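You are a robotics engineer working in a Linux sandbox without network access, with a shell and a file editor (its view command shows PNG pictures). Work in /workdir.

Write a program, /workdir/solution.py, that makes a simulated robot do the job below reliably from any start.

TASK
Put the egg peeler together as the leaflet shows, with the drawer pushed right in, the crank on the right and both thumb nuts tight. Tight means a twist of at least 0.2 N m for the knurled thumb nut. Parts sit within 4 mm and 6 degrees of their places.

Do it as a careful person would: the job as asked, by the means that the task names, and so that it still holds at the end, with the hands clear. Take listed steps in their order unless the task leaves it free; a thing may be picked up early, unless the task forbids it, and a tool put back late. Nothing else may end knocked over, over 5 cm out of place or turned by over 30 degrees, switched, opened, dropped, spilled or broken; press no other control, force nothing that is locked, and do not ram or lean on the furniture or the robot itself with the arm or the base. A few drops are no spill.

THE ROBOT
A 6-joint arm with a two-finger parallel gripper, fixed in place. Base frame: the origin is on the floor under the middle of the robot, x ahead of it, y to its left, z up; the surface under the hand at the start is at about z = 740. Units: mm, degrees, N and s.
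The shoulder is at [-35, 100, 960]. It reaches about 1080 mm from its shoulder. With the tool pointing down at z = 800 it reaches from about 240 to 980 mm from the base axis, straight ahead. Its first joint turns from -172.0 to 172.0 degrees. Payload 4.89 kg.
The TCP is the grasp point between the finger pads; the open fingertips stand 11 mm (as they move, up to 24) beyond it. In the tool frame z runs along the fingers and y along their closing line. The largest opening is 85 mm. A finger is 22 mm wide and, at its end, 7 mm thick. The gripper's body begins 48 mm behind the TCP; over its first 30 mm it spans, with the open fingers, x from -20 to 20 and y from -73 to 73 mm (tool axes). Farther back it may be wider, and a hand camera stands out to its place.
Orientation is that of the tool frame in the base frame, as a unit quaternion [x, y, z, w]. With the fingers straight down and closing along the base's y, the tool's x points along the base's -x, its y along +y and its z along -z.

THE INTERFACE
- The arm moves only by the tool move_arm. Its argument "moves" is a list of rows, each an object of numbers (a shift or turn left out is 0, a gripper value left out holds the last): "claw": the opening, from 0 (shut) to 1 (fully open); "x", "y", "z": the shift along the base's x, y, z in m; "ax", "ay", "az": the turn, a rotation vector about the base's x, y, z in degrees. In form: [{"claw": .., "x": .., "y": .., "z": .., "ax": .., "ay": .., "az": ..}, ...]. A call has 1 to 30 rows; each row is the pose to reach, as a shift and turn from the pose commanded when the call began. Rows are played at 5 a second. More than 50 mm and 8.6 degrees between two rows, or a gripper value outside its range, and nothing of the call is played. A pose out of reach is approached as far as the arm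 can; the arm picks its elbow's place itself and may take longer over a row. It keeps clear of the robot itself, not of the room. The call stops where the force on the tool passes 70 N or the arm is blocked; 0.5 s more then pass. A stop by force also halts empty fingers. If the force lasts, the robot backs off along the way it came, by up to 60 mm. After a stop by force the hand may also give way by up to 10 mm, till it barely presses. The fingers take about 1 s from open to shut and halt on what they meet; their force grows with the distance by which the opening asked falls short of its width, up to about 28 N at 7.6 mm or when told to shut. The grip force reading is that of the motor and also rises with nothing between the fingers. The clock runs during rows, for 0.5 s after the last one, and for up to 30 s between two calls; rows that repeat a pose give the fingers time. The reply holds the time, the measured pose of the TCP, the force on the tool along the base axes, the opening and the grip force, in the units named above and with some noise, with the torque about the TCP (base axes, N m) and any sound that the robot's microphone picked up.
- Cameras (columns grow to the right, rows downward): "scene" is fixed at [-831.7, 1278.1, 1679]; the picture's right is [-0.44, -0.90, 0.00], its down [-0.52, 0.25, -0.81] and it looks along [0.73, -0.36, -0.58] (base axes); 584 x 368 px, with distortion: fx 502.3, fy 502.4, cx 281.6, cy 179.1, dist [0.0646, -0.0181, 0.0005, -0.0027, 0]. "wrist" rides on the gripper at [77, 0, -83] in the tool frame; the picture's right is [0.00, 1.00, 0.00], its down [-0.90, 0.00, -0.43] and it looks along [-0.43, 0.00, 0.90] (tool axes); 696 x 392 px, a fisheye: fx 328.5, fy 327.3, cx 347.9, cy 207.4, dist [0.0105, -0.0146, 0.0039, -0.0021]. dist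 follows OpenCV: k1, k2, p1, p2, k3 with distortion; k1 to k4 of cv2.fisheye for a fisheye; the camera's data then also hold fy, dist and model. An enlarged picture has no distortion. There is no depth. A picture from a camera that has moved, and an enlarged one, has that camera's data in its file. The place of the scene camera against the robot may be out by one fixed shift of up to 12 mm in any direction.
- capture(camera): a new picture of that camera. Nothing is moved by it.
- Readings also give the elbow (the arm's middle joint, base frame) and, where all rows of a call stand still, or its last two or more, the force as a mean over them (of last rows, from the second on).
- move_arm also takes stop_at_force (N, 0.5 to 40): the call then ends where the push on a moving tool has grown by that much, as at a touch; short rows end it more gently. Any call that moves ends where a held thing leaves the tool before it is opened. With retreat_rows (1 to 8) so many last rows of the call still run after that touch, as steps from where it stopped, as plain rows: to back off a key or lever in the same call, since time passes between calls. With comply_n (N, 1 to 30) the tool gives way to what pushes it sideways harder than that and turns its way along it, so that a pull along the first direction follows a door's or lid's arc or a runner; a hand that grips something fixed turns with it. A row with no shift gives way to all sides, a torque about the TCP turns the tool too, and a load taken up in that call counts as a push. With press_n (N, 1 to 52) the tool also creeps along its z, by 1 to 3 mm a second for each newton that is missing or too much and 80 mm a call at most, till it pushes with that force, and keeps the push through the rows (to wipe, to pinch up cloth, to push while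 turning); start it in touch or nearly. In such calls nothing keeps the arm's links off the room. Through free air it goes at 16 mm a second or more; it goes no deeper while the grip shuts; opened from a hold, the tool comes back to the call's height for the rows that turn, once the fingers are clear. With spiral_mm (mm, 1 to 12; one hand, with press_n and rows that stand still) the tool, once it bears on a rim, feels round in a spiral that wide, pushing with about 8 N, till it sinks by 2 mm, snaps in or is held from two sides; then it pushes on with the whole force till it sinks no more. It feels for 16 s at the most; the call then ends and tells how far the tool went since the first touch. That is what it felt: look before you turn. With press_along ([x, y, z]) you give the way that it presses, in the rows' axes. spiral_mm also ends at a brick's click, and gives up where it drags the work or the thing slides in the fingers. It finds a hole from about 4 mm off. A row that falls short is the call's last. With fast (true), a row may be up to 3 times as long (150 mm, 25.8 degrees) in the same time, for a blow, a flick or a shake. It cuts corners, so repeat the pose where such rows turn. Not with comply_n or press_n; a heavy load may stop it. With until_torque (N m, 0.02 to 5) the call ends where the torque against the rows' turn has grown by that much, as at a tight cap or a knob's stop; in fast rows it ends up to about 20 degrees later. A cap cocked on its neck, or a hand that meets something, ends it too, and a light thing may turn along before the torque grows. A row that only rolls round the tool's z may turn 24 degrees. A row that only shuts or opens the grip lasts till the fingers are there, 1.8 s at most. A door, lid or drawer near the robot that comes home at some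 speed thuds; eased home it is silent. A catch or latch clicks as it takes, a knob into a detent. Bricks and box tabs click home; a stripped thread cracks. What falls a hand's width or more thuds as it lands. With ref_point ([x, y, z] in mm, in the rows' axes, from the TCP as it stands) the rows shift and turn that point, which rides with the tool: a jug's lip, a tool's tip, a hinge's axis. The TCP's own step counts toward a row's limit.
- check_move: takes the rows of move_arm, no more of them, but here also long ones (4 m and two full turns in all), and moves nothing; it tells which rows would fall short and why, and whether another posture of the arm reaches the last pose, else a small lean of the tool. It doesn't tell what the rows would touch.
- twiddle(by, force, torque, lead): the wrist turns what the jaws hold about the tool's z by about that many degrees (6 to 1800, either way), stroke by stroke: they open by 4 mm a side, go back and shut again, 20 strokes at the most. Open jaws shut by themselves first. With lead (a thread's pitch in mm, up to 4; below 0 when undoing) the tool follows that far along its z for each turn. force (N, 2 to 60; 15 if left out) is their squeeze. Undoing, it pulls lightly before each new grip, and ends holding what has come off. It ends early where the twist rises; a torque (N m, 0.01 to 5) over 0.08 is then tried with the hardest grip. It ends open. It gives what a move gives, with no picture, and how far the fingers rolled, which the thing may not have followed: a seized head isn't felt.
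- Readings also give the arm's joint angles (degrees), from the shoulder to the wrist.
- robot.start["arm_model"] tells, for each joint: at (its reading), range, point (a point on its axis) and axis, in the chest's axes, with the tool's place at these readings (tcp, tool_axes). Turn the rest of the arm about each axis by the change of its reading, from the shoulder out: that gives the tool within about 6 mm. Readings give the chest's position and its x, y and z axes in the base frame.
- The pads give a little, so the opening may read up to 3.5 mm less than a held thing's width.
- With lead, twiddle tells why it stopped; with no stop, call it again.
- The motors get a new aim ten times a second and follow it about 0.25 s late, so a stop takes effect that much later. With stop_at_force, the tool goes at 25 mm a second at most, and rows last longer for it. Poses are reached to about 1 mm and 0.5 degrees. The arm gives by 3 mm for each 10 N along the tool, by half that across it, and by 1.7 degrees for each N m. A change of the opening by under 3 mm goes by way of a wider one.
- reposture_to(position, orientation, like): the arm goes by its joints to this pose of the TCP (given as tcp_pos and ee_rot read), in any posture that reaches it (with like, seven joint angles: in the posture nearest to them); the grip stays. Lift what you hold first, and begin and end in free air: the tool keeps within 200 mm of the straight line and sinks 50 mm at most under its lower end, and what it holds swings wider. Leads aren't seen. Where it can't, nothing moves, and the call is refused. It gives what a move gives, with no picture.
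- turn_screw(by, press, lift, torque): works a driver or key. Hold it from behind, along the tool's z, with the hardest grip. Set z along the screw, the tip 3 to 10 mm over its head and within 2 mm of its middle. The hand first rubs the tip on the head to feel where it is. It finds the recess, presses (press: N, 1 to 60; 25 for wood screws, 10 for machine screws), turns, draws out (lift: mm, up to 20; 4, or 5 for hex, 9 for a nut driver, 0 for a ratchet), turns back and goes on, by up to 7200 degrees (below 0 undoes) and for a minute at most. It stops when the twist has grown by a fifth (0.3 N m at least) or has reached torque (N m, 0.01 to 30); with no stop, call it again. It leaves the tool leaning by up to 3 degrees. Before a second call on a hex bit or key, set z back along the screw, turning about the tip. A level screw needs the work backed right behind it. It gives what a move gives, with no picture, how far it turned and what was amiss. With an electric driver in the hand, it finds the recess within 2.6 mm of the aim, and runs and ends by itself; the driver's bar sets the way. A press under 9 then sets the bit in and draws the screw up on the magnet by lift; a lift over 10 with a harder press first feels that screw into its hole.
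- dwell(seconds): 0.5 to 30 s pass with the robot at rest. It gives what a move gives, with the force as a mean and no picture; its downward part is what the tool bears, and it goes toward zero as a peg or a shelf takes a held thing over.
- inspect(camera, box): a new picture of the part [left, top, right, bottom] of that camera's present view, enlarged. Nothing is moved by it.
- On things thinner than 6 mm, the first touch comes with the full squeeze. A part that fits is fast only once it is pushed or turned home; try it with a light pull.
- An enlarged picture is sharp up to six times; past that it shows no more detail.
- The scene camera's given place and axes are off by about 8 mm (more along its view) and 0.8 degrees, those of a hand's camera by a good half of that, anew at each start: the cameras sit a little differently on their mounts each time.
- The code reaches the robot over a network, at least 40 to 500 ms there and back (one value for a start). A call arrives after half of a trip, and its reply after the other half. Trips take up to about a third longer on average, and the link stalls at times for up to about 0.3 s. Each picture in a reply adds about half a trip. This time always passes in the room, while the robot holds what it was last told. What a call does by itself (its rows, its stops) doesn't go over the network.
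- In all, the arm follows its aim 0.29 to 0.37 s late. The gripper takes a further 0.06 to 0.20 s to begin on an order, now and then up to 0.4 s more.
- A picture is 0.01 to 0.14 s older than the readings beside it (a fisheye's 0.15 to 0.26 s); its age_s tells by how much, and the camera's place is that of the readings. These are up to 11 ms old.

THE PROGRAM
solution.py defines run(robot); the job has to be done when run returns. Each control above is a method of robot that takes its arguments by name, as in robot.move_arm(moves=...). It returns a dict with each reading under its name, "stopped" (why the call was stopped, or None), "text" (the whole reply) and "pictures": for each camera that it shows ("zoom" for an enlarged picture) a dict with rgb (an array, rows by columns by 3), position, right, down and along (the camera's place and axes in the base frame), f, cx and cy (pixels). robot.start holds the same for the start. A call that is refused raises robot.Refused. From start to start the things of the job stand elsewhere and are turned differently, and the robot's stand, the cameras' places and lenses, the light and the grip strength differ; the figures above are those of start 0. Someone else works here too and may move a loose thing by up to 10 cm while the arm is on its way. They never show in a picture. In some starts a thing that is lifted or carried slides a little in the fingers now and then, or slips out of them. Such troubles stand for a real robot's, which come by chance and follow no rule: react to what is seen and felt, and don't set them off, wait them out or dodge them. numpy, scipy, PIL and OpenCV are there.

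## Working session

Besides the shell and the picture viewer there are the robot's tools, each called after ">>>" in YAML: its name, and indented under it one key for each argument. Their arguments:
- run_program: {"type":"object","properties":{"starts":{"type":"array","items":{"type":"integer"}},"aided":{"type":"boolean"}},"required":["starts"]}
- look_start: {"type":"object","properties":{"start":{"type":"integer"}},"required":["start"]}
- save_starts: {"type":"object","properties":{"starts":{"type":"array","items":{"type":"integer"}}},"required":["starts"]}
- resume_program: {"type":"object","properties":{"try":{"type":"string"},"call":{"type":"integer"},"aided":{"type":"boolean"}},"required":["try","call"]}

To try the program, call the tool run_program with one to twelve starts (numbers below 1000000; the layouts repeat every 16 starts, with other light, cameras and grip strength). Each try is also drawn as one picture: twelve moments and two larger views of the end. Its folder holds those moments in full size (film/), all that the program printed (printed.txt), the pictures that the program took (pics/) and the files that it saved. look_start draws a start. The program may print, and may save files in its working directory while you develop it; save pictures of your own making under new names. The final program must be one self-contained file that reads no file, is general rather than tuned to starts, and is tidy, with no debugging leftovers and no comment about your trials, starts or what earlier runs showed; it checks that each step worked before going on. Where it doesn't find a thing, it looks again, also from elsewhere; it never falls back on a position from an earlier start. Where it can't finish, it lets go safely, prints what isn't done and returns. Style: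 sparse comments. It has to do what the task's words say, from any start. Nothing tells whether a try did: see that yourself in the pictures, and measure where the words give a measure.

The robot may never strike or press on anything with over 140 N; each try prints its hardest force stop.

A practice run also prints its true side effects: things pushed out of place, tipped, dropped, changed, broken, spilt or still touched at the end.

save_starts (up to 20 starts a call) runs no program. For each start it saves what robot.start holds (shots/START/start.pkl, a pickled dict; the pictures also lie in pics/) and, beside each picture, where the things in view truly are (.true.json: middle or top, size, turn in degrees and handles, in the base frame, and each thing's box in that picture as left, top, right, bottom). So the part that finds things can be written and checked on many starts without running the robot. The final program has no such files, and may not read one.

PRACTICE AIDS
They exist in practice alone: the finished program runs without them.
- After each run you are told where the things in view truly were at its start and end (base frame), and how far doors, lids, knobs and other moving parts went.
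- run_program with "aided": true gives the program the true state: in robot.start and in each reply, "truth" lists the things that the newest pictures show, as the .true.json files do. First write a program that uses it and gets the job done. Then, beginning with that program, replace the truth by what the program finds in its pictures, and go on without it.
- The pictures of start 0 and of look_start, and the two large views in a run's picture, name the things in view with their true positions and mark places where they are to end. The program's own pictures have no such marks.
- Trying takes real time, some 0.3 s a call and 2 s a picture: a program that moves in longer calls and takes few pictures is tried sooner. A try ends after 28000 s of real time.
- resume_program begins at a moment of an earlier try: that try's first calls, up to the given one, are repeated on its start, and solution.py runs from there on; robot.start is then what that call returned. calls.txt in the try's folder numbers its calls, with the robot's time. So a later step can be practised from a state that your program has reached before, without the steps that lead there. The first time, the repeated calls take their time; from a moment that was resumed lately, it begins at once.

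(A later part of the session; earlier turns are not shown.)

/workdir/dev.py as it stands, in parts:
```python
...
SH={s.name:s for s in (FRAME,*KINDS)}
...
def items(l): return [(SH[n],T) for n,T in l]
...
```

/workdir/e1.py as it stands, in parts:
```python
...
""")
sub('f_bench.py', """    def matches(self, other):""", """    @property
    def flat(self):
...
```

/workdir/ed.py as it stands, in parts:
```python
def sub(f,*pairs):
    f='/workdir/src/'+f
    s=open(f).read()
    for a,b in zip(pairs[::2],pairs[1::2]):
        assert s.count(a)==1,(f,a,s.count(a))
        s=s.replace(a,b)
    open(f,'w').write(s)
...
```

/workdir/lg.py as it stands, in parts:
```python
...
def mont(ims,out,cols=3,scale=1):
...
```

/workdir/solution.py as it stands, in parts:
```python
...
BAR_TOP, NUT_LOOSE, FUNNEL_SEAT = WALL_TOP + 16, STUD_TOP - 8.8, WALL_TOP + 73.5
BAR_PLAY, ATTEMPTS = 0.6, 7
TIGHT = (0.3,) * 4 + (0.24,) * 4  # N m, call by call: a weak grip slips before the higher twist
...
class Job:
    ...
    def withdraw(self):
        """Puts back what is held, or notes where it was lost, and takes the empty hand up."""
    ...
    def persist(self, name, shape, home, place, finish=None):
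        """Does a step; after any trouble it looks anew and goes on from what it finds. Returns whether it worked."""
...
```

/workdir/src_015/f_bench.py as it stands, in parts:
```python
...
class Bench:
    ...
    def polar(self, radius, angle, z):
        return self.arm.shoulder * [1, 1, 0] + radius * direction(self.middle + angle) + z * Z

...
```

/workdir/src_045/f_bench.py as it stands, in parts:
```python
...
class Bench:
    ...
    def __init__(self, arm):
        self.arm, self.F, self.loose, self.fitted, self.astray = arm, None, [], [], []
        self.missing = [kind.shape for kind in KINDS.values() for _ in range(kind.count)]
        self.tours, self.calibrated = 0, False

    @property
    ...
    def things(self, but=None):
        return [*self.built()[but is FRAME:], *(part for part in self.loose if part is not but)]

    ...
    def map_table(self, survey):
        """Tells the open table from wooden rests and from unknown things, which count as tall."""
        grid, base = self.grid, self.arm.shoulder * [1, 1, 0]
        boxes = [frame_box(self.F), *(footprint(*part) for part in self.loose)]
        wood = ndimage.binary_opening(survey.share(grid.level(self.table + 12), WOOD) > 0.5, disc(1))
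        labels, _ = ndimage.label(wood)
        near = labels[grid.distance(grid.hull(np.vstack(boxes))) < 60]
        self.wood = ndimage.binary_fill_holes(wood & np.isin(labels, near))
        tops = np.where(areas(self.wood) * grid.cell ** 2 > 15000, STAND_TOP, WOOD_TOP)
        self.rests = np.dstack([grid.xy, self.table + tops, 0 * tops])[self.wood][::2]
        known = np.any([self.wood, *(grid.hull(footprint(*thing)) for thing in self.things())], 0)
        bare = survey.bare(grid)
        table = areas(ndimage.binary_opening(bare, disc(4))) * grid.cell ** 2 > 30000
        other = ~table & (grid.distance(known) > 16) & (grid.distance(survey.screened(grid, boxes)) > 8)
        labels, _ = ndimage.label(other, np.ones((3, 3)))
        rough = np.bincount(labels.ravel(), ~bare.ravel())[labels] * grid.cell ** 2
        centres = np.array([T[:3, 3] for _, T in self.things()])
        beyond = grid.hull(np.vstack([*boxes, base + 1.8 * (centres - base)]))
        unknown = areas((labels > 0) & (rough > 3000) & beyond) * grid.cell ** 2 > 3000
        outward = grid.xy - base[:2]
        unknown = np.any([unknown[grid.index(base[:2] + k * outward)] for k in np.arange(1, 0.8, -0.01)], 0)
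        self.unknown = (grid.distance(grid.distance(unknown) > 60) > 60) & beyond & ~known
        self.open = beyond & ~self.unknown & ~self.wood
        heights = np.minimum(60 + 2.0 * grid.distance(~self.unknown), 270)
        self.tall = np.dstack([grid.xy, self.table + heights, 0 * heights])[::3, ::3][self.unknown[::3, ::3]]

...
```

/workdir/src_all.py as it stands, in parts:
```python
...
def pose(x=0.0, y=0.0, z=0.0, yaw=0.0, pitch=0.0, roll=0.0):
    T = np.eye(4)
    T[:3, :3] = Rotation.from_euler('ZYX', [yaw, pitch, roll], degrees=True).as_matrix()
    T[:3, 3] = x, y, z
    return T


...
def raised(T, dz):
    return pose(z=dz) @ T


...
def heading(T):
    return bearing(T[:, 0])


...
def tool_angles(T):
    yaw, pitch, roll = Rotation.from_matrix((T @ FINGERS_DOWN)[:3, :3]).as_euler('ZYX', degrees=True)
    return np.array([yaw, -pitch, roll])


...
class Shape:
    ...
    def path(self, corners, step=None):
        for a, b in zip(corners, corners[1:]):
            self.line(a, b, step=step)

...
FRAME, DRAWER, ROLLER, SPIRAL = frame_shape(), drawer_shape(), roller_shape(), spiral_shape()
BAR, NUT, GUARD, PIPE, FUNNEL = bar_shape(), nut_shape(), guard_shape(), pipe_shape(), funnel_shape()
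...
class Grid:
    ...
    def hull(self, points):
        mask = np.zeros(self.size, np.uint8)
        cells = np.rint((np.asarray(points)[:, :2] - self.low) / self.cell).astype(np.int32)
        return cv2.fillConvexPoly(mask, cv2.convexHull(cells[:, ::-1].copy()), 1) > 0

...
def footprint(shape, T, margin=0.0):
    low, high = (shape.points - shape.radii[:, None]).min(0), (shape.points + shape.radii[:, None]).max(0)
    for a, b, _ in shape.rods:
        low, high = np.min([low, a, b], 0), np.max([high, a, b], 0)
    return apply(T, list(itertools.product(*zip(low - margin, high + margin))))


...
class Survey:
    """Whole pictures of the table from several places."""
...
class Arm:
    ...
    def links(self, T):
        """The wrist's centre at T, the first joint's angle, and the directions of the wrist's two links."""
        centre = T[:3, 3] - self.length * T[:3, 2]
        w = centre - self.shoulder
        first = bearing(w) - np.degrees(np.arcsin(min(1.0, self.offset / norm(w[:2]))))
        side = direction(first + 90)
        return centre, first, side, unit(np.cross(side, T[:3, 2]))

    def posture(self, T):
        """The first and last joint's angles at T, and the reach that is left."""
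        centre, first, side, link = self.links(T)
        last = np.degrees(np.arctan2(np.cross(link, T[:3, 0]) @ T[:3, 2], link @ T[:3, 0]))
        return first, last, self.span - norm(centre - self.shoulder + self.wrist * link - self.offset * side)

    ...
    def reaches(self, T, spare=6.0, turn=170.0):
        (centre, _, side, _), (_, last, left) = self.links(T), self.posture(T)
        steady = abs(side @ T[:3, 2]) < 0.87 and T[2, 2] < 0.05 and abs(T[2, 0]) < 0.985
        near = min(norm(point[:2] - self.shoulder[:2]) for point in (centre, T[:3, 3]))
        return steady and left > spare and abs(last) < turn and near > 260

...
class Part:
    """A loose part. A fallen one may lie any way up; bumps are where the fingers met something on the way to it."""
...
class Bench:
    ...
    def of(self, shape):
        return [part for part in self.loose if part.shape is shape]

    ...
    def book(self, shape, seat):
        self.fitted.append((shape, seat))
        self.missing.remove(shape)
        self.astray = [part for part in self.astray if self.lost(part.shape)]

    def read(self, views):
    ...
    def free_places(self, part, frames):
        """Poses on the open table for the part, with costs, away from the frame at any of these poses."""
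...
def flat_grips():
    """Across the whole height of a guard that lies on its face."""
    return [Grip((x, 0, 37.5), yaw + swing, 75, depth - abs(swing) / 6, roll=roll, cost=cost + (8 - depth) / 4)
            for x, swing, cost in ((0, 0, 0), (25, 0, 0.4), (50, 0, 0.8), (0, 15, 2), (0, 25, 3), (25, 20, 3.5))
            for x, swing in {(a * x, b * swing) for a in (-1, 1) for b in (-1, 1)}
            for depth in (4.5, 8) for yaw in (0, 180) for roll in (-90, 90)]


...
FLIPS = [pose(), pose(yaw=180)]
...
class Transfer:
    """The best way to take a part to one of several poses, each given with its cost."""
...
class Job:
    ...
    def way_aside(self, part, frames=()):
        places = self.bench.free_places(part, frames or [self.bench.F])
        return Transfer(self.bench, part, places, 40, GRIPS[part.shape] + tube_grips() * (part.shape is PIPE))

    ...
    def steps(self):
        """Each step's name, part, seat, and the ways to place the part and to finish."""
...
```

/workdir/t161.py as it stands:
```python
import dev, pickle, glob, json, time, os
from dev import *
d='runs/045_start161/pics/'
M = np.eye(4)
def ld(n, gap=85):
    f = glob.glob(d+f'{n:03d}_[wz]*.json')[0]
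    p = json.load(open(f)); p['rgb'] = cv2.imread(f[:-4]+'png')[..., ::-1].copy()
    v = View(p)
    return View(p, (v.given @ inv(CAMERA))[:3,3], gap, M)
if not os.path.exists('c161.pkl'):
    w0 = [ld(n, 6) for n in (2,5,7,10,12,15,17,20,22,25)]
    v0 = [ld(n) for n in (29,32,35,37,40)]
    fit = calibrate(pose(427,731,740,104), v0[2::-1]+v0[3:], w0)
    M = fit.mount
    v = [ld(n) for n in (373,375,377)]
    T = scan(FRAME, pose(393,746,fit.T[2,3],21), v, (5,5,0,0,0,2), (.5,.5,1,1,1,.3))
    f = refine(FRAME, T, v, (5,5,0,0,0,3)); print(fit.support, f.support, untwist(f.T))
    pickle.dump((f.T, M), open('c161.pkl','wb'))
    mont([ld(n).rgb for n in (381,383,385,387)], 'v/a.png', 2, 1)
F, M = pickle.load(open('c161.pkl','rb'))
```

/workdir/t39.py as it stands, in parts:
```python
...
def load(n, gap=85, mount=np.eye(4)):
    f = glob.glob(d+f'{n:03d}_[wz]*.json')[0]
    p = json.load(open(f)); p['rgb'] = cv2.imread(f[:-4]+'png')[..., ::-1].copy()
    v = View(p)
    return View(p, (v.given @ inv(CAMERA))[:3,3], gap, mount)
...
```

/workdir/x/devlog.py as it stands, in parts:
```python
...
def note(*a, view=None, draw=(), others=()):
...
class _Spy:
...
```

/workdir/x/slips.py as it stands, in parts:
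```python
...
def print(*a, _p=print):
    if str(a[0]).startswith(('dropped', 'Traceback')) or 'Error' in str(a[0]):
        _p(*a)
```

View /workdir/v/a.png

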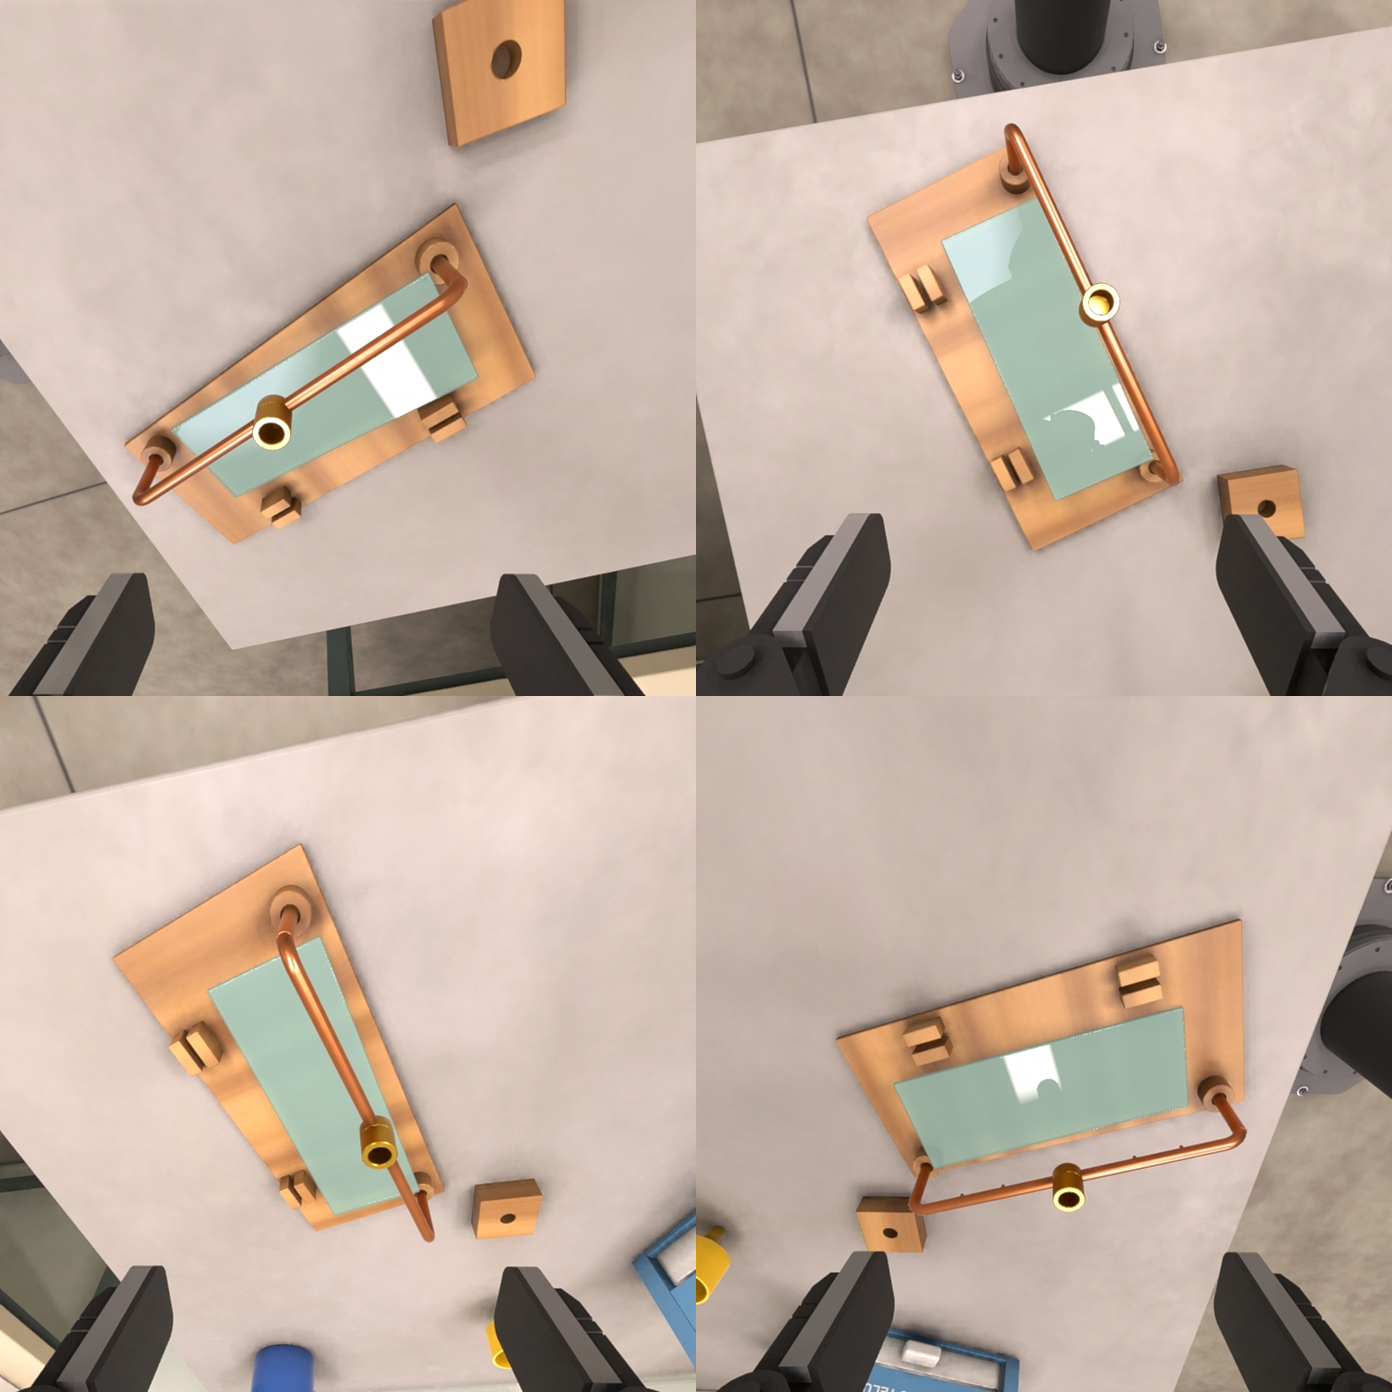

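```bash
cd /workdir && cat > t161b.py <<'E'
from t161 import *
import t161
class R: start = pickle.load(open('shots/161/start.pkl','rb')); Refused=Exception
def nt(*a, **k): print(*[f'<{x.support:.2f} n{x.count}>' if isinstance(x, Fit) else x for x in a], flush=True)
dev.note = nt
job = Job(R); b = job.bench; job.arm.mount = M; b.F, b.calibrated = F, True
for s in job.steps()[:8]: b.book(s[1], s[2])
if not os.path.exists('b161.pkl'):
    w = [ld(n, 6) for n in (353,355,357,359,361,363,365,367,369,371)]
    b.views = lambda *a, **k: [ld(n) for n in (381,383,385,387)]
    b.astray = [Part(GUARD, pose(602,327,800,62), True)]
    b.read(w)
    del b.views
    pickle.dump({k: v for k, v in vars(b).items() if k not in ('arm','loose','fitted','missing','astray')} | {'L': [(p.shape.name, p.T, p.fallen) for p in b.loose]}, open('b161.pkl','wb'))
vars(b).update(pickle.load(open('b161.pkl','rb'))); b.loose = [Part(SH[n], T, f) for n, T, f in b.L]
for p in b.loose: print(p.shape.name, p.centre, heading(p.T), p.T[:3,2], p.T[:3,0], p.fallen)
home = job.steps()[8][2]
starts = [(raised(home, dz) @ pose(roll=-5), 0.1 * dz - 1.5) for dz in (18, 20, 22)]
targets = [(b.F @ T @ flip, cost) for T, cost in [(home, 0), *starts] for flip in FLIPS]
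g = b.of(GUARD)[0]
if __name__ == '__main__':
    print('cost', Transfer(b, g, targets, 80).cost)
    pipe = b.of(PIPE)[0]
    print('aside', job.way_aside(pipe).cost, len(b.free_places(pipe, [b.F])))
    b.loose.remove(pipe)
    t = Transfer(b, g, targets, 80); print('cost', t.cost)
    for grip in flat_grips()[:8]:
        for P, c in targets[2:4]:
            T = P @ grip.T
            print(tool_angles(T), job.arm.posture(T), job.arm.reaches(T), job.arm.links(T)[2] @ T[:3,2], T[2])
E
time python t161b.py; cat src/h_plan.py
```

```text
loose [('water funnel', [660.8, 684.8, 738.6, -0.0]), ('spray pipe', [522.2, 368.7, 744.6, 61.8])]
seek wide splash guard <0.90 n685> 0.267927081308201 [553.25 357.15 754.65] 89.93120806691047
seek close splash guard <0.64 n811> 0.22690561789110725 [552.99 357.64 754.99] [ 0.86 -0.5  -0.  ]
  also
  also
  also
seek close splash guard <0.63 n811> 0.22325794955280187 [552.96 357.57 755.01] [ 0.86 -0.5  -0.  ]
  also
  also
  also
water funnel [660.74 684.79 771.85] -0.00035756233607051697 [ 0. -0.  1.] [ 1. -0. -0.] False
spray pipe [522.2  368.71 789.74] 61.75013221952878 [ 0. -0.  1.] [0.47 0.88 0.  ] False
splash guard [552.99 357.64 754.99] -120.31109706072023 [-0.86  0.5   0.  ] [-0.5  -0.86 -0.08] True
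cost 420.08102235713375
aside inf 0
cost 9.365168662686141
[ 20.92  -0.   -95.  ] (np.float64(66.8989469656645), np.float64(94.8139473876199), np.float64(-166.05017774463283)) False -0.6922370177484851 [  0.    -1.     0.09 889.47]
[-159.08    0.    -85.  ] (np.float64(35.50672821977346), np.float64(-108.51234193203317), np.float64(200.7129167392692)) False 0.9640704449966916 [ -0.    -1.    -0.09 891.25]
[20.92 -0.   85.  ] (np.float64(35.50672821977346), np.float64(71.48765806796683), np.float64(200.7129167392692)) False 0.9640704449966917 [  0.     1.    -0.09 891.25]
[-159.08    0.     95.  ] (np.float64(66.8989469656645), np.float64(-85.18605261238011), np.float64(-166.05017774463283)) False -0.692237017748485 [ -0.     1.     0.09 889.47]
[-159.08    0.    -85.  ] (np.float64(35.50672821977346), np.float64(-108.51234193203317), np.float64(200.7129167392692)) False 0.9640704449966916 [ -0.    -1.    -0.09 891.25]
[ 20.92  -0.   -95.  ] (np.float64(66.8989469656645), np.float64(94.8139473876199), np.float64(-166.05017774463283)) False -0.6922370177484849 [  0.    -1.     0.09 889.47]
[-159.08    0.     95.  ] (np.float64(66.8989469656645), np.float64(-85.18605261238011), np.float64(-166.05017774463283)) False -0.692237017748485 [ -0.     1.     0.09 889.47]
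[20.92 -0.   85.  ] (np.float64(35.50672821977346), np.float64(71.48765806796685), np.float64(200.7129167392692)) False 0.9640704449966916 [  0.     1.    -0.09 891.25]
[ 20.92  -0.   -95.  ] (np.float64(66.75557124029581), np.float64(94.8379982605253), np.float64(-163.24217609774257)) False -0.6940275224773725 [  0.    -1.     0.09 889.78]
[-159.08    0.    -85.  ] (np.float64(35.81180459143092), np.float64(-108.14231156585876), np.float64(198.4655061697622)) False 0.9627206206813966 [ -0.    -1.    -0.09 890.94]
[20.92 -0.   85.  ] (np.float64(35.81180459143092), np.float64(71.85768843414124), np.float64(198.4655061697623)) False 0.9627206206813967 [  0.     1.    -0.09 890.94]
[-159.08    0.     95.  ] (np.float64(66.75557124029581), np.float64(-85.1620017394747), np.float64(-163.24217609774257)) False -0.6940275224773724 [ -0.     1.     0.09 889.78]
[-159.08    0.    -85.  ] (np.float64(35.81180459143092), np.float64(-108.14231156585876), np.float64(198.4655061697622)) False 0.9627206206813966 [ -0.    -1.    -0.09 890.94]
[ 20.92  -0.   -95.  ] (np.float64(66.75557124029581), np.float64(94.8379982605253), np.float64(-163.24217609774257)) False -0.6940275224773723 [  0.    -1.     0.09 889.78]
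[-159.08    0.     95.  ] (np.float64(66.75557124029581), np.float64(-85.1620017394747), np.float64(-163.24217609774257)) False -0.6940275224773724 [ -0.     1.     0.09 889.78]
[20.92 -0.   85.  ] (np.float64(35.81180459143092), np.float64(71.85768843414125), np.float64(198.4655061697623)) False 0.9627206206813965 [  0.     1.    -0.09 890.94]


# ---------------------------------------------------------------- planning room for the drawer

MOVING_COST = {DRAWER: 2.5, NUT: 1.5, BAR: 1.3, ROLLER: 2.0, SPIRAL: 3.0, FUNNEL: 6.0}


class FramePlan:
    """Where to walk the frame to, so that its front is free and within reach, and which parts to put aside for it.

    The frame is too heavy to lift. It turns in steps about pivots near its middle, so each step may also shift it.
    """
    CELL, HALF, TURN, TURNS = 5.0, 36, 7.5, 48

    def __init__(self, bench):
        self.bench, self.parts = bench, [part for part in bench.loose if part.shape in MOVING_COST]
        self.grid = grid = Grid([bench.F[:3, 3]], self.CELL * (self.HALF + 64), self.CELL)
        at = bench.grid.index(grid.xy)
        standing = [footprint(*part) for part in bench.loose if part.shape not in MOVING_COST]
        tall = np.any([bench.unknown[at], *map(grid.hull, standing)], 0)
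        masks = [tall | ~bench.open[at], tall, *(grid.hull(footprint(*part)) for part in self.parts)]
        self.spectra = fft.rfft2(np.array(masks, np.float32))
        self.inner = slice(64, 64 + 2 * self.HALF + 1)
        self.centres = grid.xy[self.inner, self.inner]
        self.bits = 1 << np.arange(len(self.parts))
        costs = [MOVING_COST[part.shape] + part.stubborn for part in self.parts]
        self.weights = ((np.arange(1 << len(self.parts))[:, None] & self.bits) > 0) @ costs
        _, _, cost, mask = (a[self.HALF, self.HALF] for a in self.layer(0, 3))
        self.cost, self.path = cost + self.weights[mask], []
        if self.cost > 1:
            mask = self.search(mask)
        self.aside = [part for part, bit in zip(self.parts, self.bits) if mask & bit]

    def overlap(self, yaw, *rectangles):
        """For each place of the frame, the area that each mask has within these rectangles of the frame's."""
        middle = pose(*self.centres[self.HALF, self.HALF], 0, yaw)
        stamp = np.any([self.grid.hull(apply(middle, rectangle(*r))) for r in rectangles], 0).astype(np.float32)
        areas = fft.irfft2(self.spectra * fft.rfft2(fft.ifftshift(stamp)).conj())
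        return np.rint(areas[:, self.inner, self.inner]) * self.CELL ** 2

    def layer(self, turn, margin):
        """For one heading: the cost of passing and the parts in the way, and the same for staying there."""
        yaw = heading(self.bench.F) + turn * self.TURN
        x, y = WALL_OUT + margin, HALF_DEPTH + margin
        body = self.overlap(yaw, ((-x, x), (-y, y)))
        about = self.overlap(yaw, ((-x - 35, x + 35), (-y - 35, y + 35)))
        way = self.overlap(yaw, ((-100 - margin, 100 + margin), (-196 - margin, 0)),
                           ((-22 - margin, 22 + margin), (-232 - margin, 0)))
        air = self.overlap(yaw, ((-105, 105), (-270, 0)), ((0, 170 + margin), (-15, 95)))

        def radius(x, y):
            return norm(self.centres + apply(pose(yaw=yaw), (x, y, 0))[:2] - self.bench.arm.shoulder[:2])
        passing = body[0] / 100 + about[0] / 1e5 + 0.05 * (radius(0, 0) - 880).clip(0)
        beyond = np.max([radius(0, 0) - 850, radius(0, -215) - 910, radius(-POST_X, -POST_Y) - 890,
                         radius(POST_X, -POST_Y) - 890, 420 - radius(0, -270)], 0) + margin
        staying = way[0] / 10 + (air[1] + about[1]) / 1000 + 2 * beyond.clip(0) + 0.01 * (beyond + 40).clip(0)
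        blocking = way[2:] > 0
        for i, part in enumerate(self.parts):
            blocking[i] = blocking[i] & (part.shape is not DRAWER) | (air[2 + i] > 0) & (part.shape is FUNNEL)
            pinch = apply(part.T, (0, -70 * (part.shape is DRAWER), 0))[:2]
            local = (pinch - self.centres) @ pose(yaw=yaw)[:2, :2]
            room = norm((np.abs(local) - [WALL_OUT, HALF_DEPTH]).clip(0))
            staying += ~blocking[i] * (0.008 * (80 - room).clip(0))
            blocking[i] |= room < 36 + margin
        return passing, np.tensordot(self.bits, body[2:] > 0, 1), staying, np.tensordot(self.bits, blocking, 1)

    def shifts(self, turn):
        """The cells by which a step may shift the frame: more across its panels than along them."""
        cells = np.array(list(itertools.product(range(-2, 3), repeat=2)))
        local = cells * self.CELL @ pose(yaw=heading(self.bench.F) + turn * self.TURN)[:2, :2]
        return cells[norm(local / [5.5, 12.0]) <= 1]

    def search(self, best_mask):
        """Sweeps through the headings once for each grip, carrying along which parts each way disturbs."""
        passing, touched, staying, blocking = map(np.array, zip(*(self.layer(turn, 9) for turn in range(self.TURNS))))
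        cost, mask = np.full(passing.shape, np.inf), np.zeros(passing.shape, int)
        cost[0, self.HALF, self.HALF] = 0
        sweeps = []
        for _ in range(4):
            results = [self.sweep(cost + 1, mask.copy(), sense, passing, touched) for sense in (1, -1)]
            totals = [c + self.weights[m] for c, m, _ in results]
            which = (totals[1] < totals[0]).astype(int)
            cost, mask = (np.choose(which, [result[k] for result in results]) for k in (0, 1))
            sweeps.append((which, [result[2] for result in results]))
            total = cost + staying + self.weights[mask | blocking]
            end = np.unravel_index(total.argmin(), total.shape)
            if total[end] < self.cost:
                self.cost, self.path = total[end], self.trace(end, sweeps)
                best_mask = mask[end] | blocking[end]
        return best_mask

    def sweep(self, cost, mask, sense, passing, touched):
        came = np.full(cost.shape + (2,), 99, np.int8)
        for k in range(self.TURNS + self.TURNS // 2):
            a, b = k * sense % self.TURNS, (k + 1) * sense % self.TURNS
            padded, marks = np.pad(cost[a], 2, constant_values=np.inf), np.pad(mask[a], 2)
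            for shift in self.shifts((k + 0.5) * sense):
                window = tuple(slice(2 - d, 2 - d + len(cost[a])) for d in shift)
                c, m = padded[window] + passing[b] + 0.09 + 0.004 * shift @ shift, marks[window] | touched[b]
                better = c + self.weights[m] < cost[b] + self.weights[mask[b]]
                cost[b][better], mask[b][better], came[b][better] = c[better], m[better], shift
        return cost, mask, came

    def trace(self, state, sweeps):
        """The way to a state, as (sense, pose) after each step."""
        path = []
        for which, came in sweeps[::-1]:
            sense, came = 1 - 2 * which[state], came[which[state]]
            while came[state][0] != 99:
                turn, *cell = state
                yaw = heading(self.bench.F) + turn * self.TURN
                path.append((sense, pose(*self.centres[tuple(cell)], self.bench.table, yaw)))
                state = ((turn - sense) % self.TURNS, *(cell - came[state]))
        return path[::-1]
real	0m38.138s
user	0m48.282s
sys	0m0.902s
```

```bash
cd /workdir && cat > e2.py <<'E'
from ed import *
sub('f_bench.py', "        self.tours, self.calibrated = 0, False\n", "        self.tours, self.calibrated, self.extent = 0, False, []\n",
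"""        beyond = grid.hull(np.vstack([*boxes, base + 1.8 * (centres - base)]))
""", """        self.extent += [*boxes, base + 1.8 * (centres - base)]
        beyond = grid.hull(np.vstack(self.extent))
""")
E
python e2.py; cat > t161c.py <<'E'
from t161b import *
st = [(DRAWER,288,546,-33),(ROLLER,123,780,44),(ROLLER,168,734,44),(SPIRAL,10,850,45),(BAR,364,417,44),(BAR,443,423,43),(FRAME,427,731,104)]
base = job.arm.shoulder*[1,1,0]
b.extent = [footprint(s, pose(x,y,740,a)) for s,x,y,a in st] + [base+1.8*(np.array([(x,y,740) for _,x,y,_ in st])-base)]
old = b.open.copy()
ims=[]
for ns in ((305,307,309,311,313,316,318,320,322,324),(353,355,357,359,361,363,365,367,369,371)):
    w = [ld(n, 6) for n in ns]
    s = Survey(w, b.table, job.arm.polar(720,0,b.table)); b.map_table(s)
    im = np.zeros((*b.grid.size,3),np.uint8); im[b.open]=(0,120,0); im[old&b.open]=(0,220,0); im[b.unknown]=(200,0,0); im[b.wood]=(200,150,50)
    for t in b.things(): im[b.grid.hull(footprint(*t))]=(80,80,255)
    pipe = b.of(PIPE)[0]
    t = job.way_aside(pipe); print('aside', t.cost, len(b.free_places(pipe, [b.F])))
    if t.cost < np.inf: im[b.grid.hull(footprint(PIPE, t.target))]=(255,255,255)
    ims.append(im)
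mont(ims,'v/a.png',2,1)
E
time python t161c.py
```

```text
water funnel [660.74 684.79 771.85] -0.00035756233607051697 [ 0. -0.  1.] [ 1. -0. -0.] False
spray pipe [522.2  368.71 789.74] 61.75013221952878 [ 0. -0.  1.] [0.47 0.88 0.  ] False
splash guard [552.99 357.64 754.99] -120.31109706072023 [-0.86  0.5   0.  ] [-0.5  -0.86 -0.08] True
aside 20.99284895064993 30
aside 20.99284895064993 30
real	0m20.483s
user	0m20.321s
sys	0m0.296s
```

View /workdir/v/a.png

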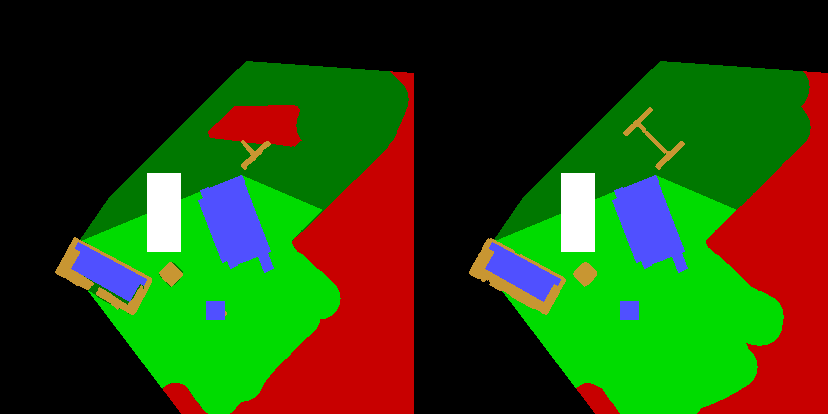

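```bash
cd /workdir && cat > e3.py <<'E'
from ed import *
sub('f_bench.py', "self.tours, self.calibrated, self.extent = 0, False, []", "self.tours, self.calibrated, self.extent, self.places = 0, False, [], []",
"""        centres = np.array([T[:3, 3] for _, T in self.things()])
        self.extent += [*boxes, base + 1.8 * (centres - base)]
        beyond = grid.hull(np.vstack(self.extent))
""", """        beyond = grid.hull(np.vstack([*self.extent, base + 1.8 * (self.places - base)]))
""", """        wood = ndimage.binary_opening(""", """        self.extent += boxes
        self.places += [T[:3, 3].copy() for _, T in self.things()]
        wood = ndimage.binary_opening(""",
"grid.hull(np.vstack(boxes))) < 60]", "grid.hull(np.vstack(self.extent))) < 60]")
E
python e3.py; cat > x/res161.py <<'E'


def run(robot):
    spy = _Spy(robot)
    try:
        st = pickle.load(open('/workdir/shots/161/start.pkl', 'rb'))
        spy.start = dict(robot.start); spy.start['pictures'] = st['pictures']; spy.start['arm_model'] = st['arm_model']
        job = Job(spy); b = job.bench
        b.F, job.arm.mount = pickle.load(open('/workdir/c161.pkl', 'rb'))
        b.calibrated, b.tours = True, 1
        for s in job.steps()[:8]: b.book(s[1], s[2])
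        st = [(DRAWER,288,546,-33),(ROLLER,123,780,44),(ROLLER,168,734,44),(SPIRAL,10,850,45),(BAR,364,417,44),(BAR,443,423,43),(FRAME,427,731,104)]
        b.extent = [footprint(s, pose(x,y,740,a)) for s,x,y,a in st]
        b.places = [np.array((x,y,740.)) for _,x,y,_ in st]
        b.astray = [Part(GUARD, pose(602,327,800,62), True)]
        for s in job.steps()[8:]:
            ok = job.persist(*s); print(ok)
            if not ok: break
        job.withdraw()
    except Exception:
        note('CRASH', traceback.format_exc())
        print(traceback.format_exc()[-300:])
    pickle.dump(_log, open('log.pkl', 'wb'))
E
cat src/[a-z]_*.py x/devlog.py x/res161.py | sed 's/ATTEMPTS = 0.6, 7/ATTEMPTS = 0.6, 3/' > solution.py; python -c "import ast;ast.parse(open('solution.py').read())"; sed -n 248,260p runs/045_start161/calls.txt
```

```text
248 918.8 s inspect
249 924.0 s move_arm
250 924.4 s inspect
251 928.7 s move_arm
252 929.1 s inspect
253 930.6 s move_arm
254 934.6 s move_arm
255 936.6 s move_arm
256 939.4 s move_arm
257 942.4 s move_arm
258 946.4 s move_arm
259 948.9 s move_arm
260 949.2 s capture
```

>>> resume_program:
  try: "045_start161"
  call: 257

```text
start 161: the program ran to its end; ended at 1708 s after 244 calls; force stops 0; side effects: none; picture: runs/047_start161/film.png
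truly, at the start (base frame, mm): egg peeler frame middle [427.0, 731.0, 817.0], turned 104.0 degrees; shell drawer middle [288.0, 546.0, 757.0], turned -33.0 degrees; rubber roller middle [123.0, 780.0, 761.0], turned 44.0 degrees; rubber roller middle [168.0, 734.0, 761.0], turned 44.0 degrees; feed spiral with crank middle [19.0, 872.0, 752.0], turned 45.0 degrees; bearing bar middle [364.0, 417.0, 748.0], turned -46.0 degrees; bearing bar middle [443.0, 423.0, 748.0], turned -47.0 degrees; copper spray pipe middle [521.0, 370.0, 790.0], turned 62.0 degrees; water funnel middle [659.0, 685.0, 773.0], turned 140.0 degrees; splash guard middle [602.0, 327.0, 783.0], turned 62.0 degrees; knurled thumb nut middle [431.0, 486.0, 747.0], turned -26.0 degrees; knurled thumb nut middle [512.0, 508.0, 747.0], turned -164.0 degrees; drying stand middle [561.0, 349.0, 752.0], turned -28.0 degrees
truly, at the end (base frame, mm): egg peeler frame middle [393.0, 746.0, 817.0], turned 21.0 degrees; shell drawer middle [398.0, 736.0, 765.0], turned 21.0 degrees; rubber roller middle [388.0, 762.0, 825.0], turned 21.0 degrees; rubber roller middle [399.0, 730.0, 825.0], turned 21.0 degrees; feed spiral with crank middle [405.0, 788.0, 833.0], turned 21.0 degrees; bearing bar middle [289.0, 707.0, 873.0], turned 21.0 degrees; bearing bar middle [499.0, 786.0, 873.0], turned 21.0 degrees; copper spray pipe middle [375.0, 402.0, 747.0], turned 1.0 degrees; water funnel middle [659.0, 685.0, 773.0], turned 140.0 degrees; splash guard middle [408.0, 709.0, 873.0], turned -159.0 degrees; knurled thumb nut middle [308.0, 655.0, 888.0], turned -42.0 degrees; knurled thumb nut middle [518.0, 735.0, 888.0], turned 177.0 degrees; drying stand middle [553.0, 320.0, 752.0], turned -23.0 degrees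; funnel block middle [552.0, 552.0, 750.0], turned -45.0 degrees
splash guard: it slipped out of the fingers
True
spray pipe: it slipped out of the fingers
spray pipe: it slipped out of the fingers
spray pipe: it slipped out of the fingers
False
```

```bash
cd /workdir; cp sol_045_final.py solution.py; grep -v "also\|second" runs/047_start161/log.txt | cut -c1-210
```

```text
  26  991.4 follow <0.76 n1403> [-0.52  1.01  0.    0.    0.   -0.02] 0 0 0
  26  991.4 loose [('water funnel', [659.8, 684.9, 738.6, -0.0]), ('spray pipe', [521.8, 369.5, 744.6, 61.7])]
  26  991.4 seek wide splash guard <0.83 n694> 0.23 [552.33 357.78 756.08] 89.31
  35 1033.4 seek close splash guard <0.70 n851> 0.28 [552.36 358.02 755.52] [ 0.86 -0.5  -0.01] #0
  35 1033.4 STEP splash guard
  35 1033.4 slide 411.28 inf 0 True
  35 1033.4 clear 411.28 14.25 spray pipe 1
  35 1033.4 aside spray pipe 21.03 45 19.20 45.01 45.00 [-0. -1.  0.] [367.78 575.8  748.17]
  38 1063.5 spot spray pipe <0.62 n331> [-0.01 -0.14  0.    0.   -0.   -0.13] #4
  40 1069.2 descend None [0.46 0.18 0.88 0.05 0.14 0.05] [ 0.  -0.6  0.1]
  41 1071.3 grip 19.90 19.20 22.00 [-0.16 -0.02  0.06]
  42 1074.1 lifted 19.90 [-0.09 -0.07 -0.76] [ 0.   -0.02 -0.01]
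  44 1080.7 held spray pipe <0.97 n282> [-0.73 -0.01 -0.1  -0.14  1.06 -0.28] #5
  48 1092.5 sunk False [-0.29  1.21 20.25] [-0.02 -0.06  0.2 ] [ 0.3  0.  -1.6] [-0.03  0.    0.  ]
  49 1095.5 sunk False [-0.49  0.31 13.05] [-0.02 -0.06  0.2 ] [ 0.3  -0.09 -0.9 ] [-0.01  0.01 -0.03]
  50 1098.8 sunk False [ 0.51 -1.49  5.55] [-0.02 -0.06  0.2 ] [ 0.42 -0.27 -1.07] [-0.01  0.   -0.03]
  51 1100.8 sunk True [ 0.23 -1.05  2.31] [-0.13 -0.16  0.15] [-0.4 -1.2  0.3] [-0.01  0.03 -0.06]
  52 1103.6 circled 1.30 False [ 0.08 -1.06  2.27]
  53 1105.6 sunk False [-0.09 -1.11  2.55] [-0.28 -0.04  0.45] [ 1.88 -0.2   7.71] [-0.06  0.07 -0.06]
  54 1109.3 circled 2.00 False [ 1.25 -1.02  2.38]
  55 1111.3 sunk False [ 0.81 -1.01  2.45] [-0.28 -0.04  0.45] [ 1.74 -0.26  7.49] [-0.04  0.07 -0.07]
  56 1115.5 circled 2.70 False [ 0.45 -0.12  2.58]
  57 1117.2 sunk True [ 0.17 -0.35  2.99] [-0.49 -0.1   0.3 ] [0.46 2.27 8.82] [-0.05 -0.04 -0.05]
  67 1140.9 seek close spray pipe <0.88 n1195> 0.40 [368.07 531.18 748.33] [ 0.   -0.99  0.1 ] #6
  67 1140.9 slide 9.25 inf 0 True
  67 1140.9 clear 9.25 inf  0
  67 1140.9 slide 9.25 inf 0 True
  67 1140.9 aside splash guard inf
  67 1140.9 take splash guard 9.25 0.00 [59.5  24.73  0.83] [ 0.97  1.71 85.3 ]
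  69 1158.5 spot splash guard <0.56 n171> [-9.7   0.08 -0.    0.    0.   -0.02] #10
  71 1164.2 descend None [ 0.26 -1.37 -0.05 -0.18  0.27 -0.35] [-0.7  0.1  0.3]
  72 1166.2 grip 75.10 75 21.60 [-0.21 -0.01  0.23]
  73 1169.0 lifted 75.10 [-0.43 -0.16 -0.51] [ 0.05 -0.05 -0.01]
  74 1172.6 SOUND thud
  74 1172.6 STOPPED stopped in row 14: the held thing left the tool; the commanded pose is now the measured one
  74 1172.6 TROUBLE it slipped out of the fingers 
 101 1225.2 follow <0.77 n1428> [-0.03  0.07  0.    0.    0.    0.02] 0 0 0
 101 1225.2 loose [('water funnel', [660.3, 685.3, 738.6, -0.0])]
 101 1225.2 seek wide splash guard <0.81 n838> 0.28 [514.94 406.79 755.62] 85.96
 110 1265.8 seek close splash guard <0.73 n791> 0.27 [514.13 406.96 755.13] [-0.79  0.61 -0.1 ] #11
 110 1265.8 seek wide spray pipe <0.72 n1167> 0.27 [368.68 530.51 748.01] 85.61
 119 1311.1 seek close spray pipe <0.87 n1197> 0.38 [368.07 531.09 748.36] [ 0.   -0.99  0.1 ] #15
 119 1311.1 STEP splash guard
 119 1311.1 slide 8.95 inf 0 True
 119 1311.1 clear 8.95 13.95 spray pipe 1
 119 1311.1 slide 8.95 9.17 2 (array([514.13, 406.96, 755.13]), array([-17.56,  13.25,   0.  ]))
 119 1311.1 aside splash guard inf
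 119 1311.1 take splash guard 8.95 0.00 [ 50.87 -13.71  -6.11] [-179.01   -1.71  -85.3 ]
 121 1335.3 spot splash guard <0.78 n156> [-0.16  0.05 -0.    0.   -0.   -0.  ] #19
 123 1341.0 descend None [-0.61  0.28 -0.28 -0.2  -0.09 -0.1 ] [-0.4  0.5  0. ]
 124 1343.0 grip 74.90 75 21.10 [-0.06  0.22  0.23]
 125 1345.8 lifted 74.90 [-0.08 -0.06 -0.61] [ 0.02 -0.04 -0.01]
 128 1356.0 held splash guard <0.91 n88> [ 0.32  0.03  1.67 -0.34 -1.67  0.01] #20
 128 1356.0 frame <0.67 n167> [ 1.1   1.42  0.    0.    0.   -0.06] #21
 131 1362.8 sunk False [-0.14  0.13 10.44] [ 0.01 -0.05 -0.08] [-0.61  0.58 -0.07] [-0.01 -0.07  0.01]
 132 1364.8 sunk True [-0.01  0.57  7.18] [-0.02 -0.13  0.  ] [-0.8  0.1  0.5] [-0.02 -0.02 -0.02]
 133 1367.6 circled 1.30 False [-0.09  0.31  6.29]
 134 1369.8 sunk False [-0.14  0.34  4.3 ] [ 0.16 -0.11 -0.08] [-0.51  1.08  0.3 ] [ 0.04 -0.1   0.  ]
 135 1373.4 circled 2.00 False [0.81 0.41 3.69]
 136 1375.7 sunk False [-0.44  0.24  1.9 ] [ 0.16 -0.11 -0.08] [-0.61  0.9  -0.17] [ 0.04 -0.1   0.07]
 137 1379.9 circled 2.70 False [-0.14  0.44  3.7 ]
 138 1382.1 sunk False [0.06 0.44 1.7 ] [ 0.16 -0.11 -0.08] [0.04 0.47 0.04] [ 0.02 -0.05 -0.01]
 139 1383.7 sunk True [0.16 0.24 0.9 ] [ 0.16 -0.11 -0.08] [-0.4  1.1  0.2] [ 0.03 -0.09  0.01]
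 145 1400.4 confirm splash guard <0.94 n368> [0.09 0.32 0.22 0.32 0.08 0.01] 0.28 #22
 145 1400.4 STEP spray pipe
 145 1400.4 take spray pipe 3.74 35 [-89.77 -49.21  -0.  ] [110.92  35.     0.  ]
 147 1407.4 spot spray pipe <0.84 n331> [-0.01  0.04 -0.    0.    0.   -0.06] #24
 149 1413.3 descend None [-1.36  0.96  0.74 -0.09  0.11  0.04] [ 0.  -0.1  0.7]
 150 1415.3 grip 19.90 19.20 21.60 [ 0.11 -0.01  1.86]
 151 1418.2 lifted 19.90 [ 0.03 -0.02 -0.8 ] [-0.04 -0.01  0.02]
 152 1420.5 STOPPED stopped in row 8: the held thing left the tool; the commanded pose is now the measured one
 152 1420.5 TROUBLE it slipped out of the fingers 
 180 1479.0 follow <0.70 n1180> [ 0.43  0.01  0.    0.   -0.   -0.03] 0 0 0
 180 1479.0 loose [('water funnel', [660.5, 684.7, 738.6, -0.0])]
 180 1479.0 seek wide spray pipe <0.76 n1195> 0.40 [369.17 502.92 747.63] 84.54
 189 1518.2 seek close spray pipe <0.88 n1197> 0.39 [368.39 502.55 748.35] [ 0.05 -0.99  0.11] #25
 189 1518.2 STEP spray pipe
 189 1518.2 take spray pipe 3.70 35 [-87.44 -48.95  -0.07] [110.9  35.   -0. ]
 192 1542.2 spot spray pipe <0.86 n331> [-0.31 -0.2  -0.    0.    0.   -0.02] #29
 194 1547.9 descend None [ 0.91  0.16  0.03 -0.19  0.01  0.08] [1.2 0.  0.4]
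 195 1549.9 grip 19.90 19.20 21.10 [ 0.01 -0.01 -0.08]
 196 1552.7 lifted 0.10 [ 0.26 -0.02 -0.19] [-0.01 -0.05  0.02]
 196 1552.7 askew 0.10 19.20 [ 0.26 -0.02 -0.19]
 197 1553.8 STOPPED stopped in row 1: the held thing left the tool; the commanded pose is now the measured one
 197 1553.8 TROUBLE it slipped out of the fingers 
 225 1611.5 follow <0.71 n1178> [-0.04  0.06  0.    0.   -0.    0.01] 0 0 0
 225 1611.5 loose [('water funnel', [660.1, 685.9, 738.6, -0.0])]
 225 1611.5 seek wide spray pipe <0.39 n843> 0.03 [452.18 596.35 745.91] 83.85
 225 1611.5 seek wide spray pipe <0.63 n671> 0.07 [370.55 498.19 760.87] 69.91
 225 1611.5 seek wide spray pipe <0.36 n630> 0.02 [446.76 596.34 748.41] 82.74
 225 1611.5 seek wide spray pipe <0.77 n735> 0.17 [370.01 501.52 747.65] 84.45
 234 1664.7 seek close spray pipe <0.86 n1197> 0.38 [369.98 501.5  748.46] [ 0.07 -0.99  0.1 ] #30
 234 1664.7 STEP spray pipe
 234 1664.7 take spray pipe 3.71 35 [-85.94 -49.12  -0.04] [110.91  35.    -0.  ]
 237 1687.9 spot spray pipe <0.81 n331> [-0.02  0.18 -0.   -0.   -0.   -0.04] #34
 239 1693.6 descend None [ 0.98  1.09  0.5  -0.05 -0.12  0.28] [ 0.3 -0.5  0. ]
 240 1695.6 grip 19.70 19.20 21.50 [0.2  0.18 0.05]
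 241 1698.5 lifted 19.70 [-0.05 -0.3  -0.73] [-0.01 -0.01 -0.02]
 242 1701.0 STOPPED stopped in row 9: the held thing left the tool; the commanded pose is now the measured one
 242 1701.0 TROUBLE it slipped out of the fingers 
```

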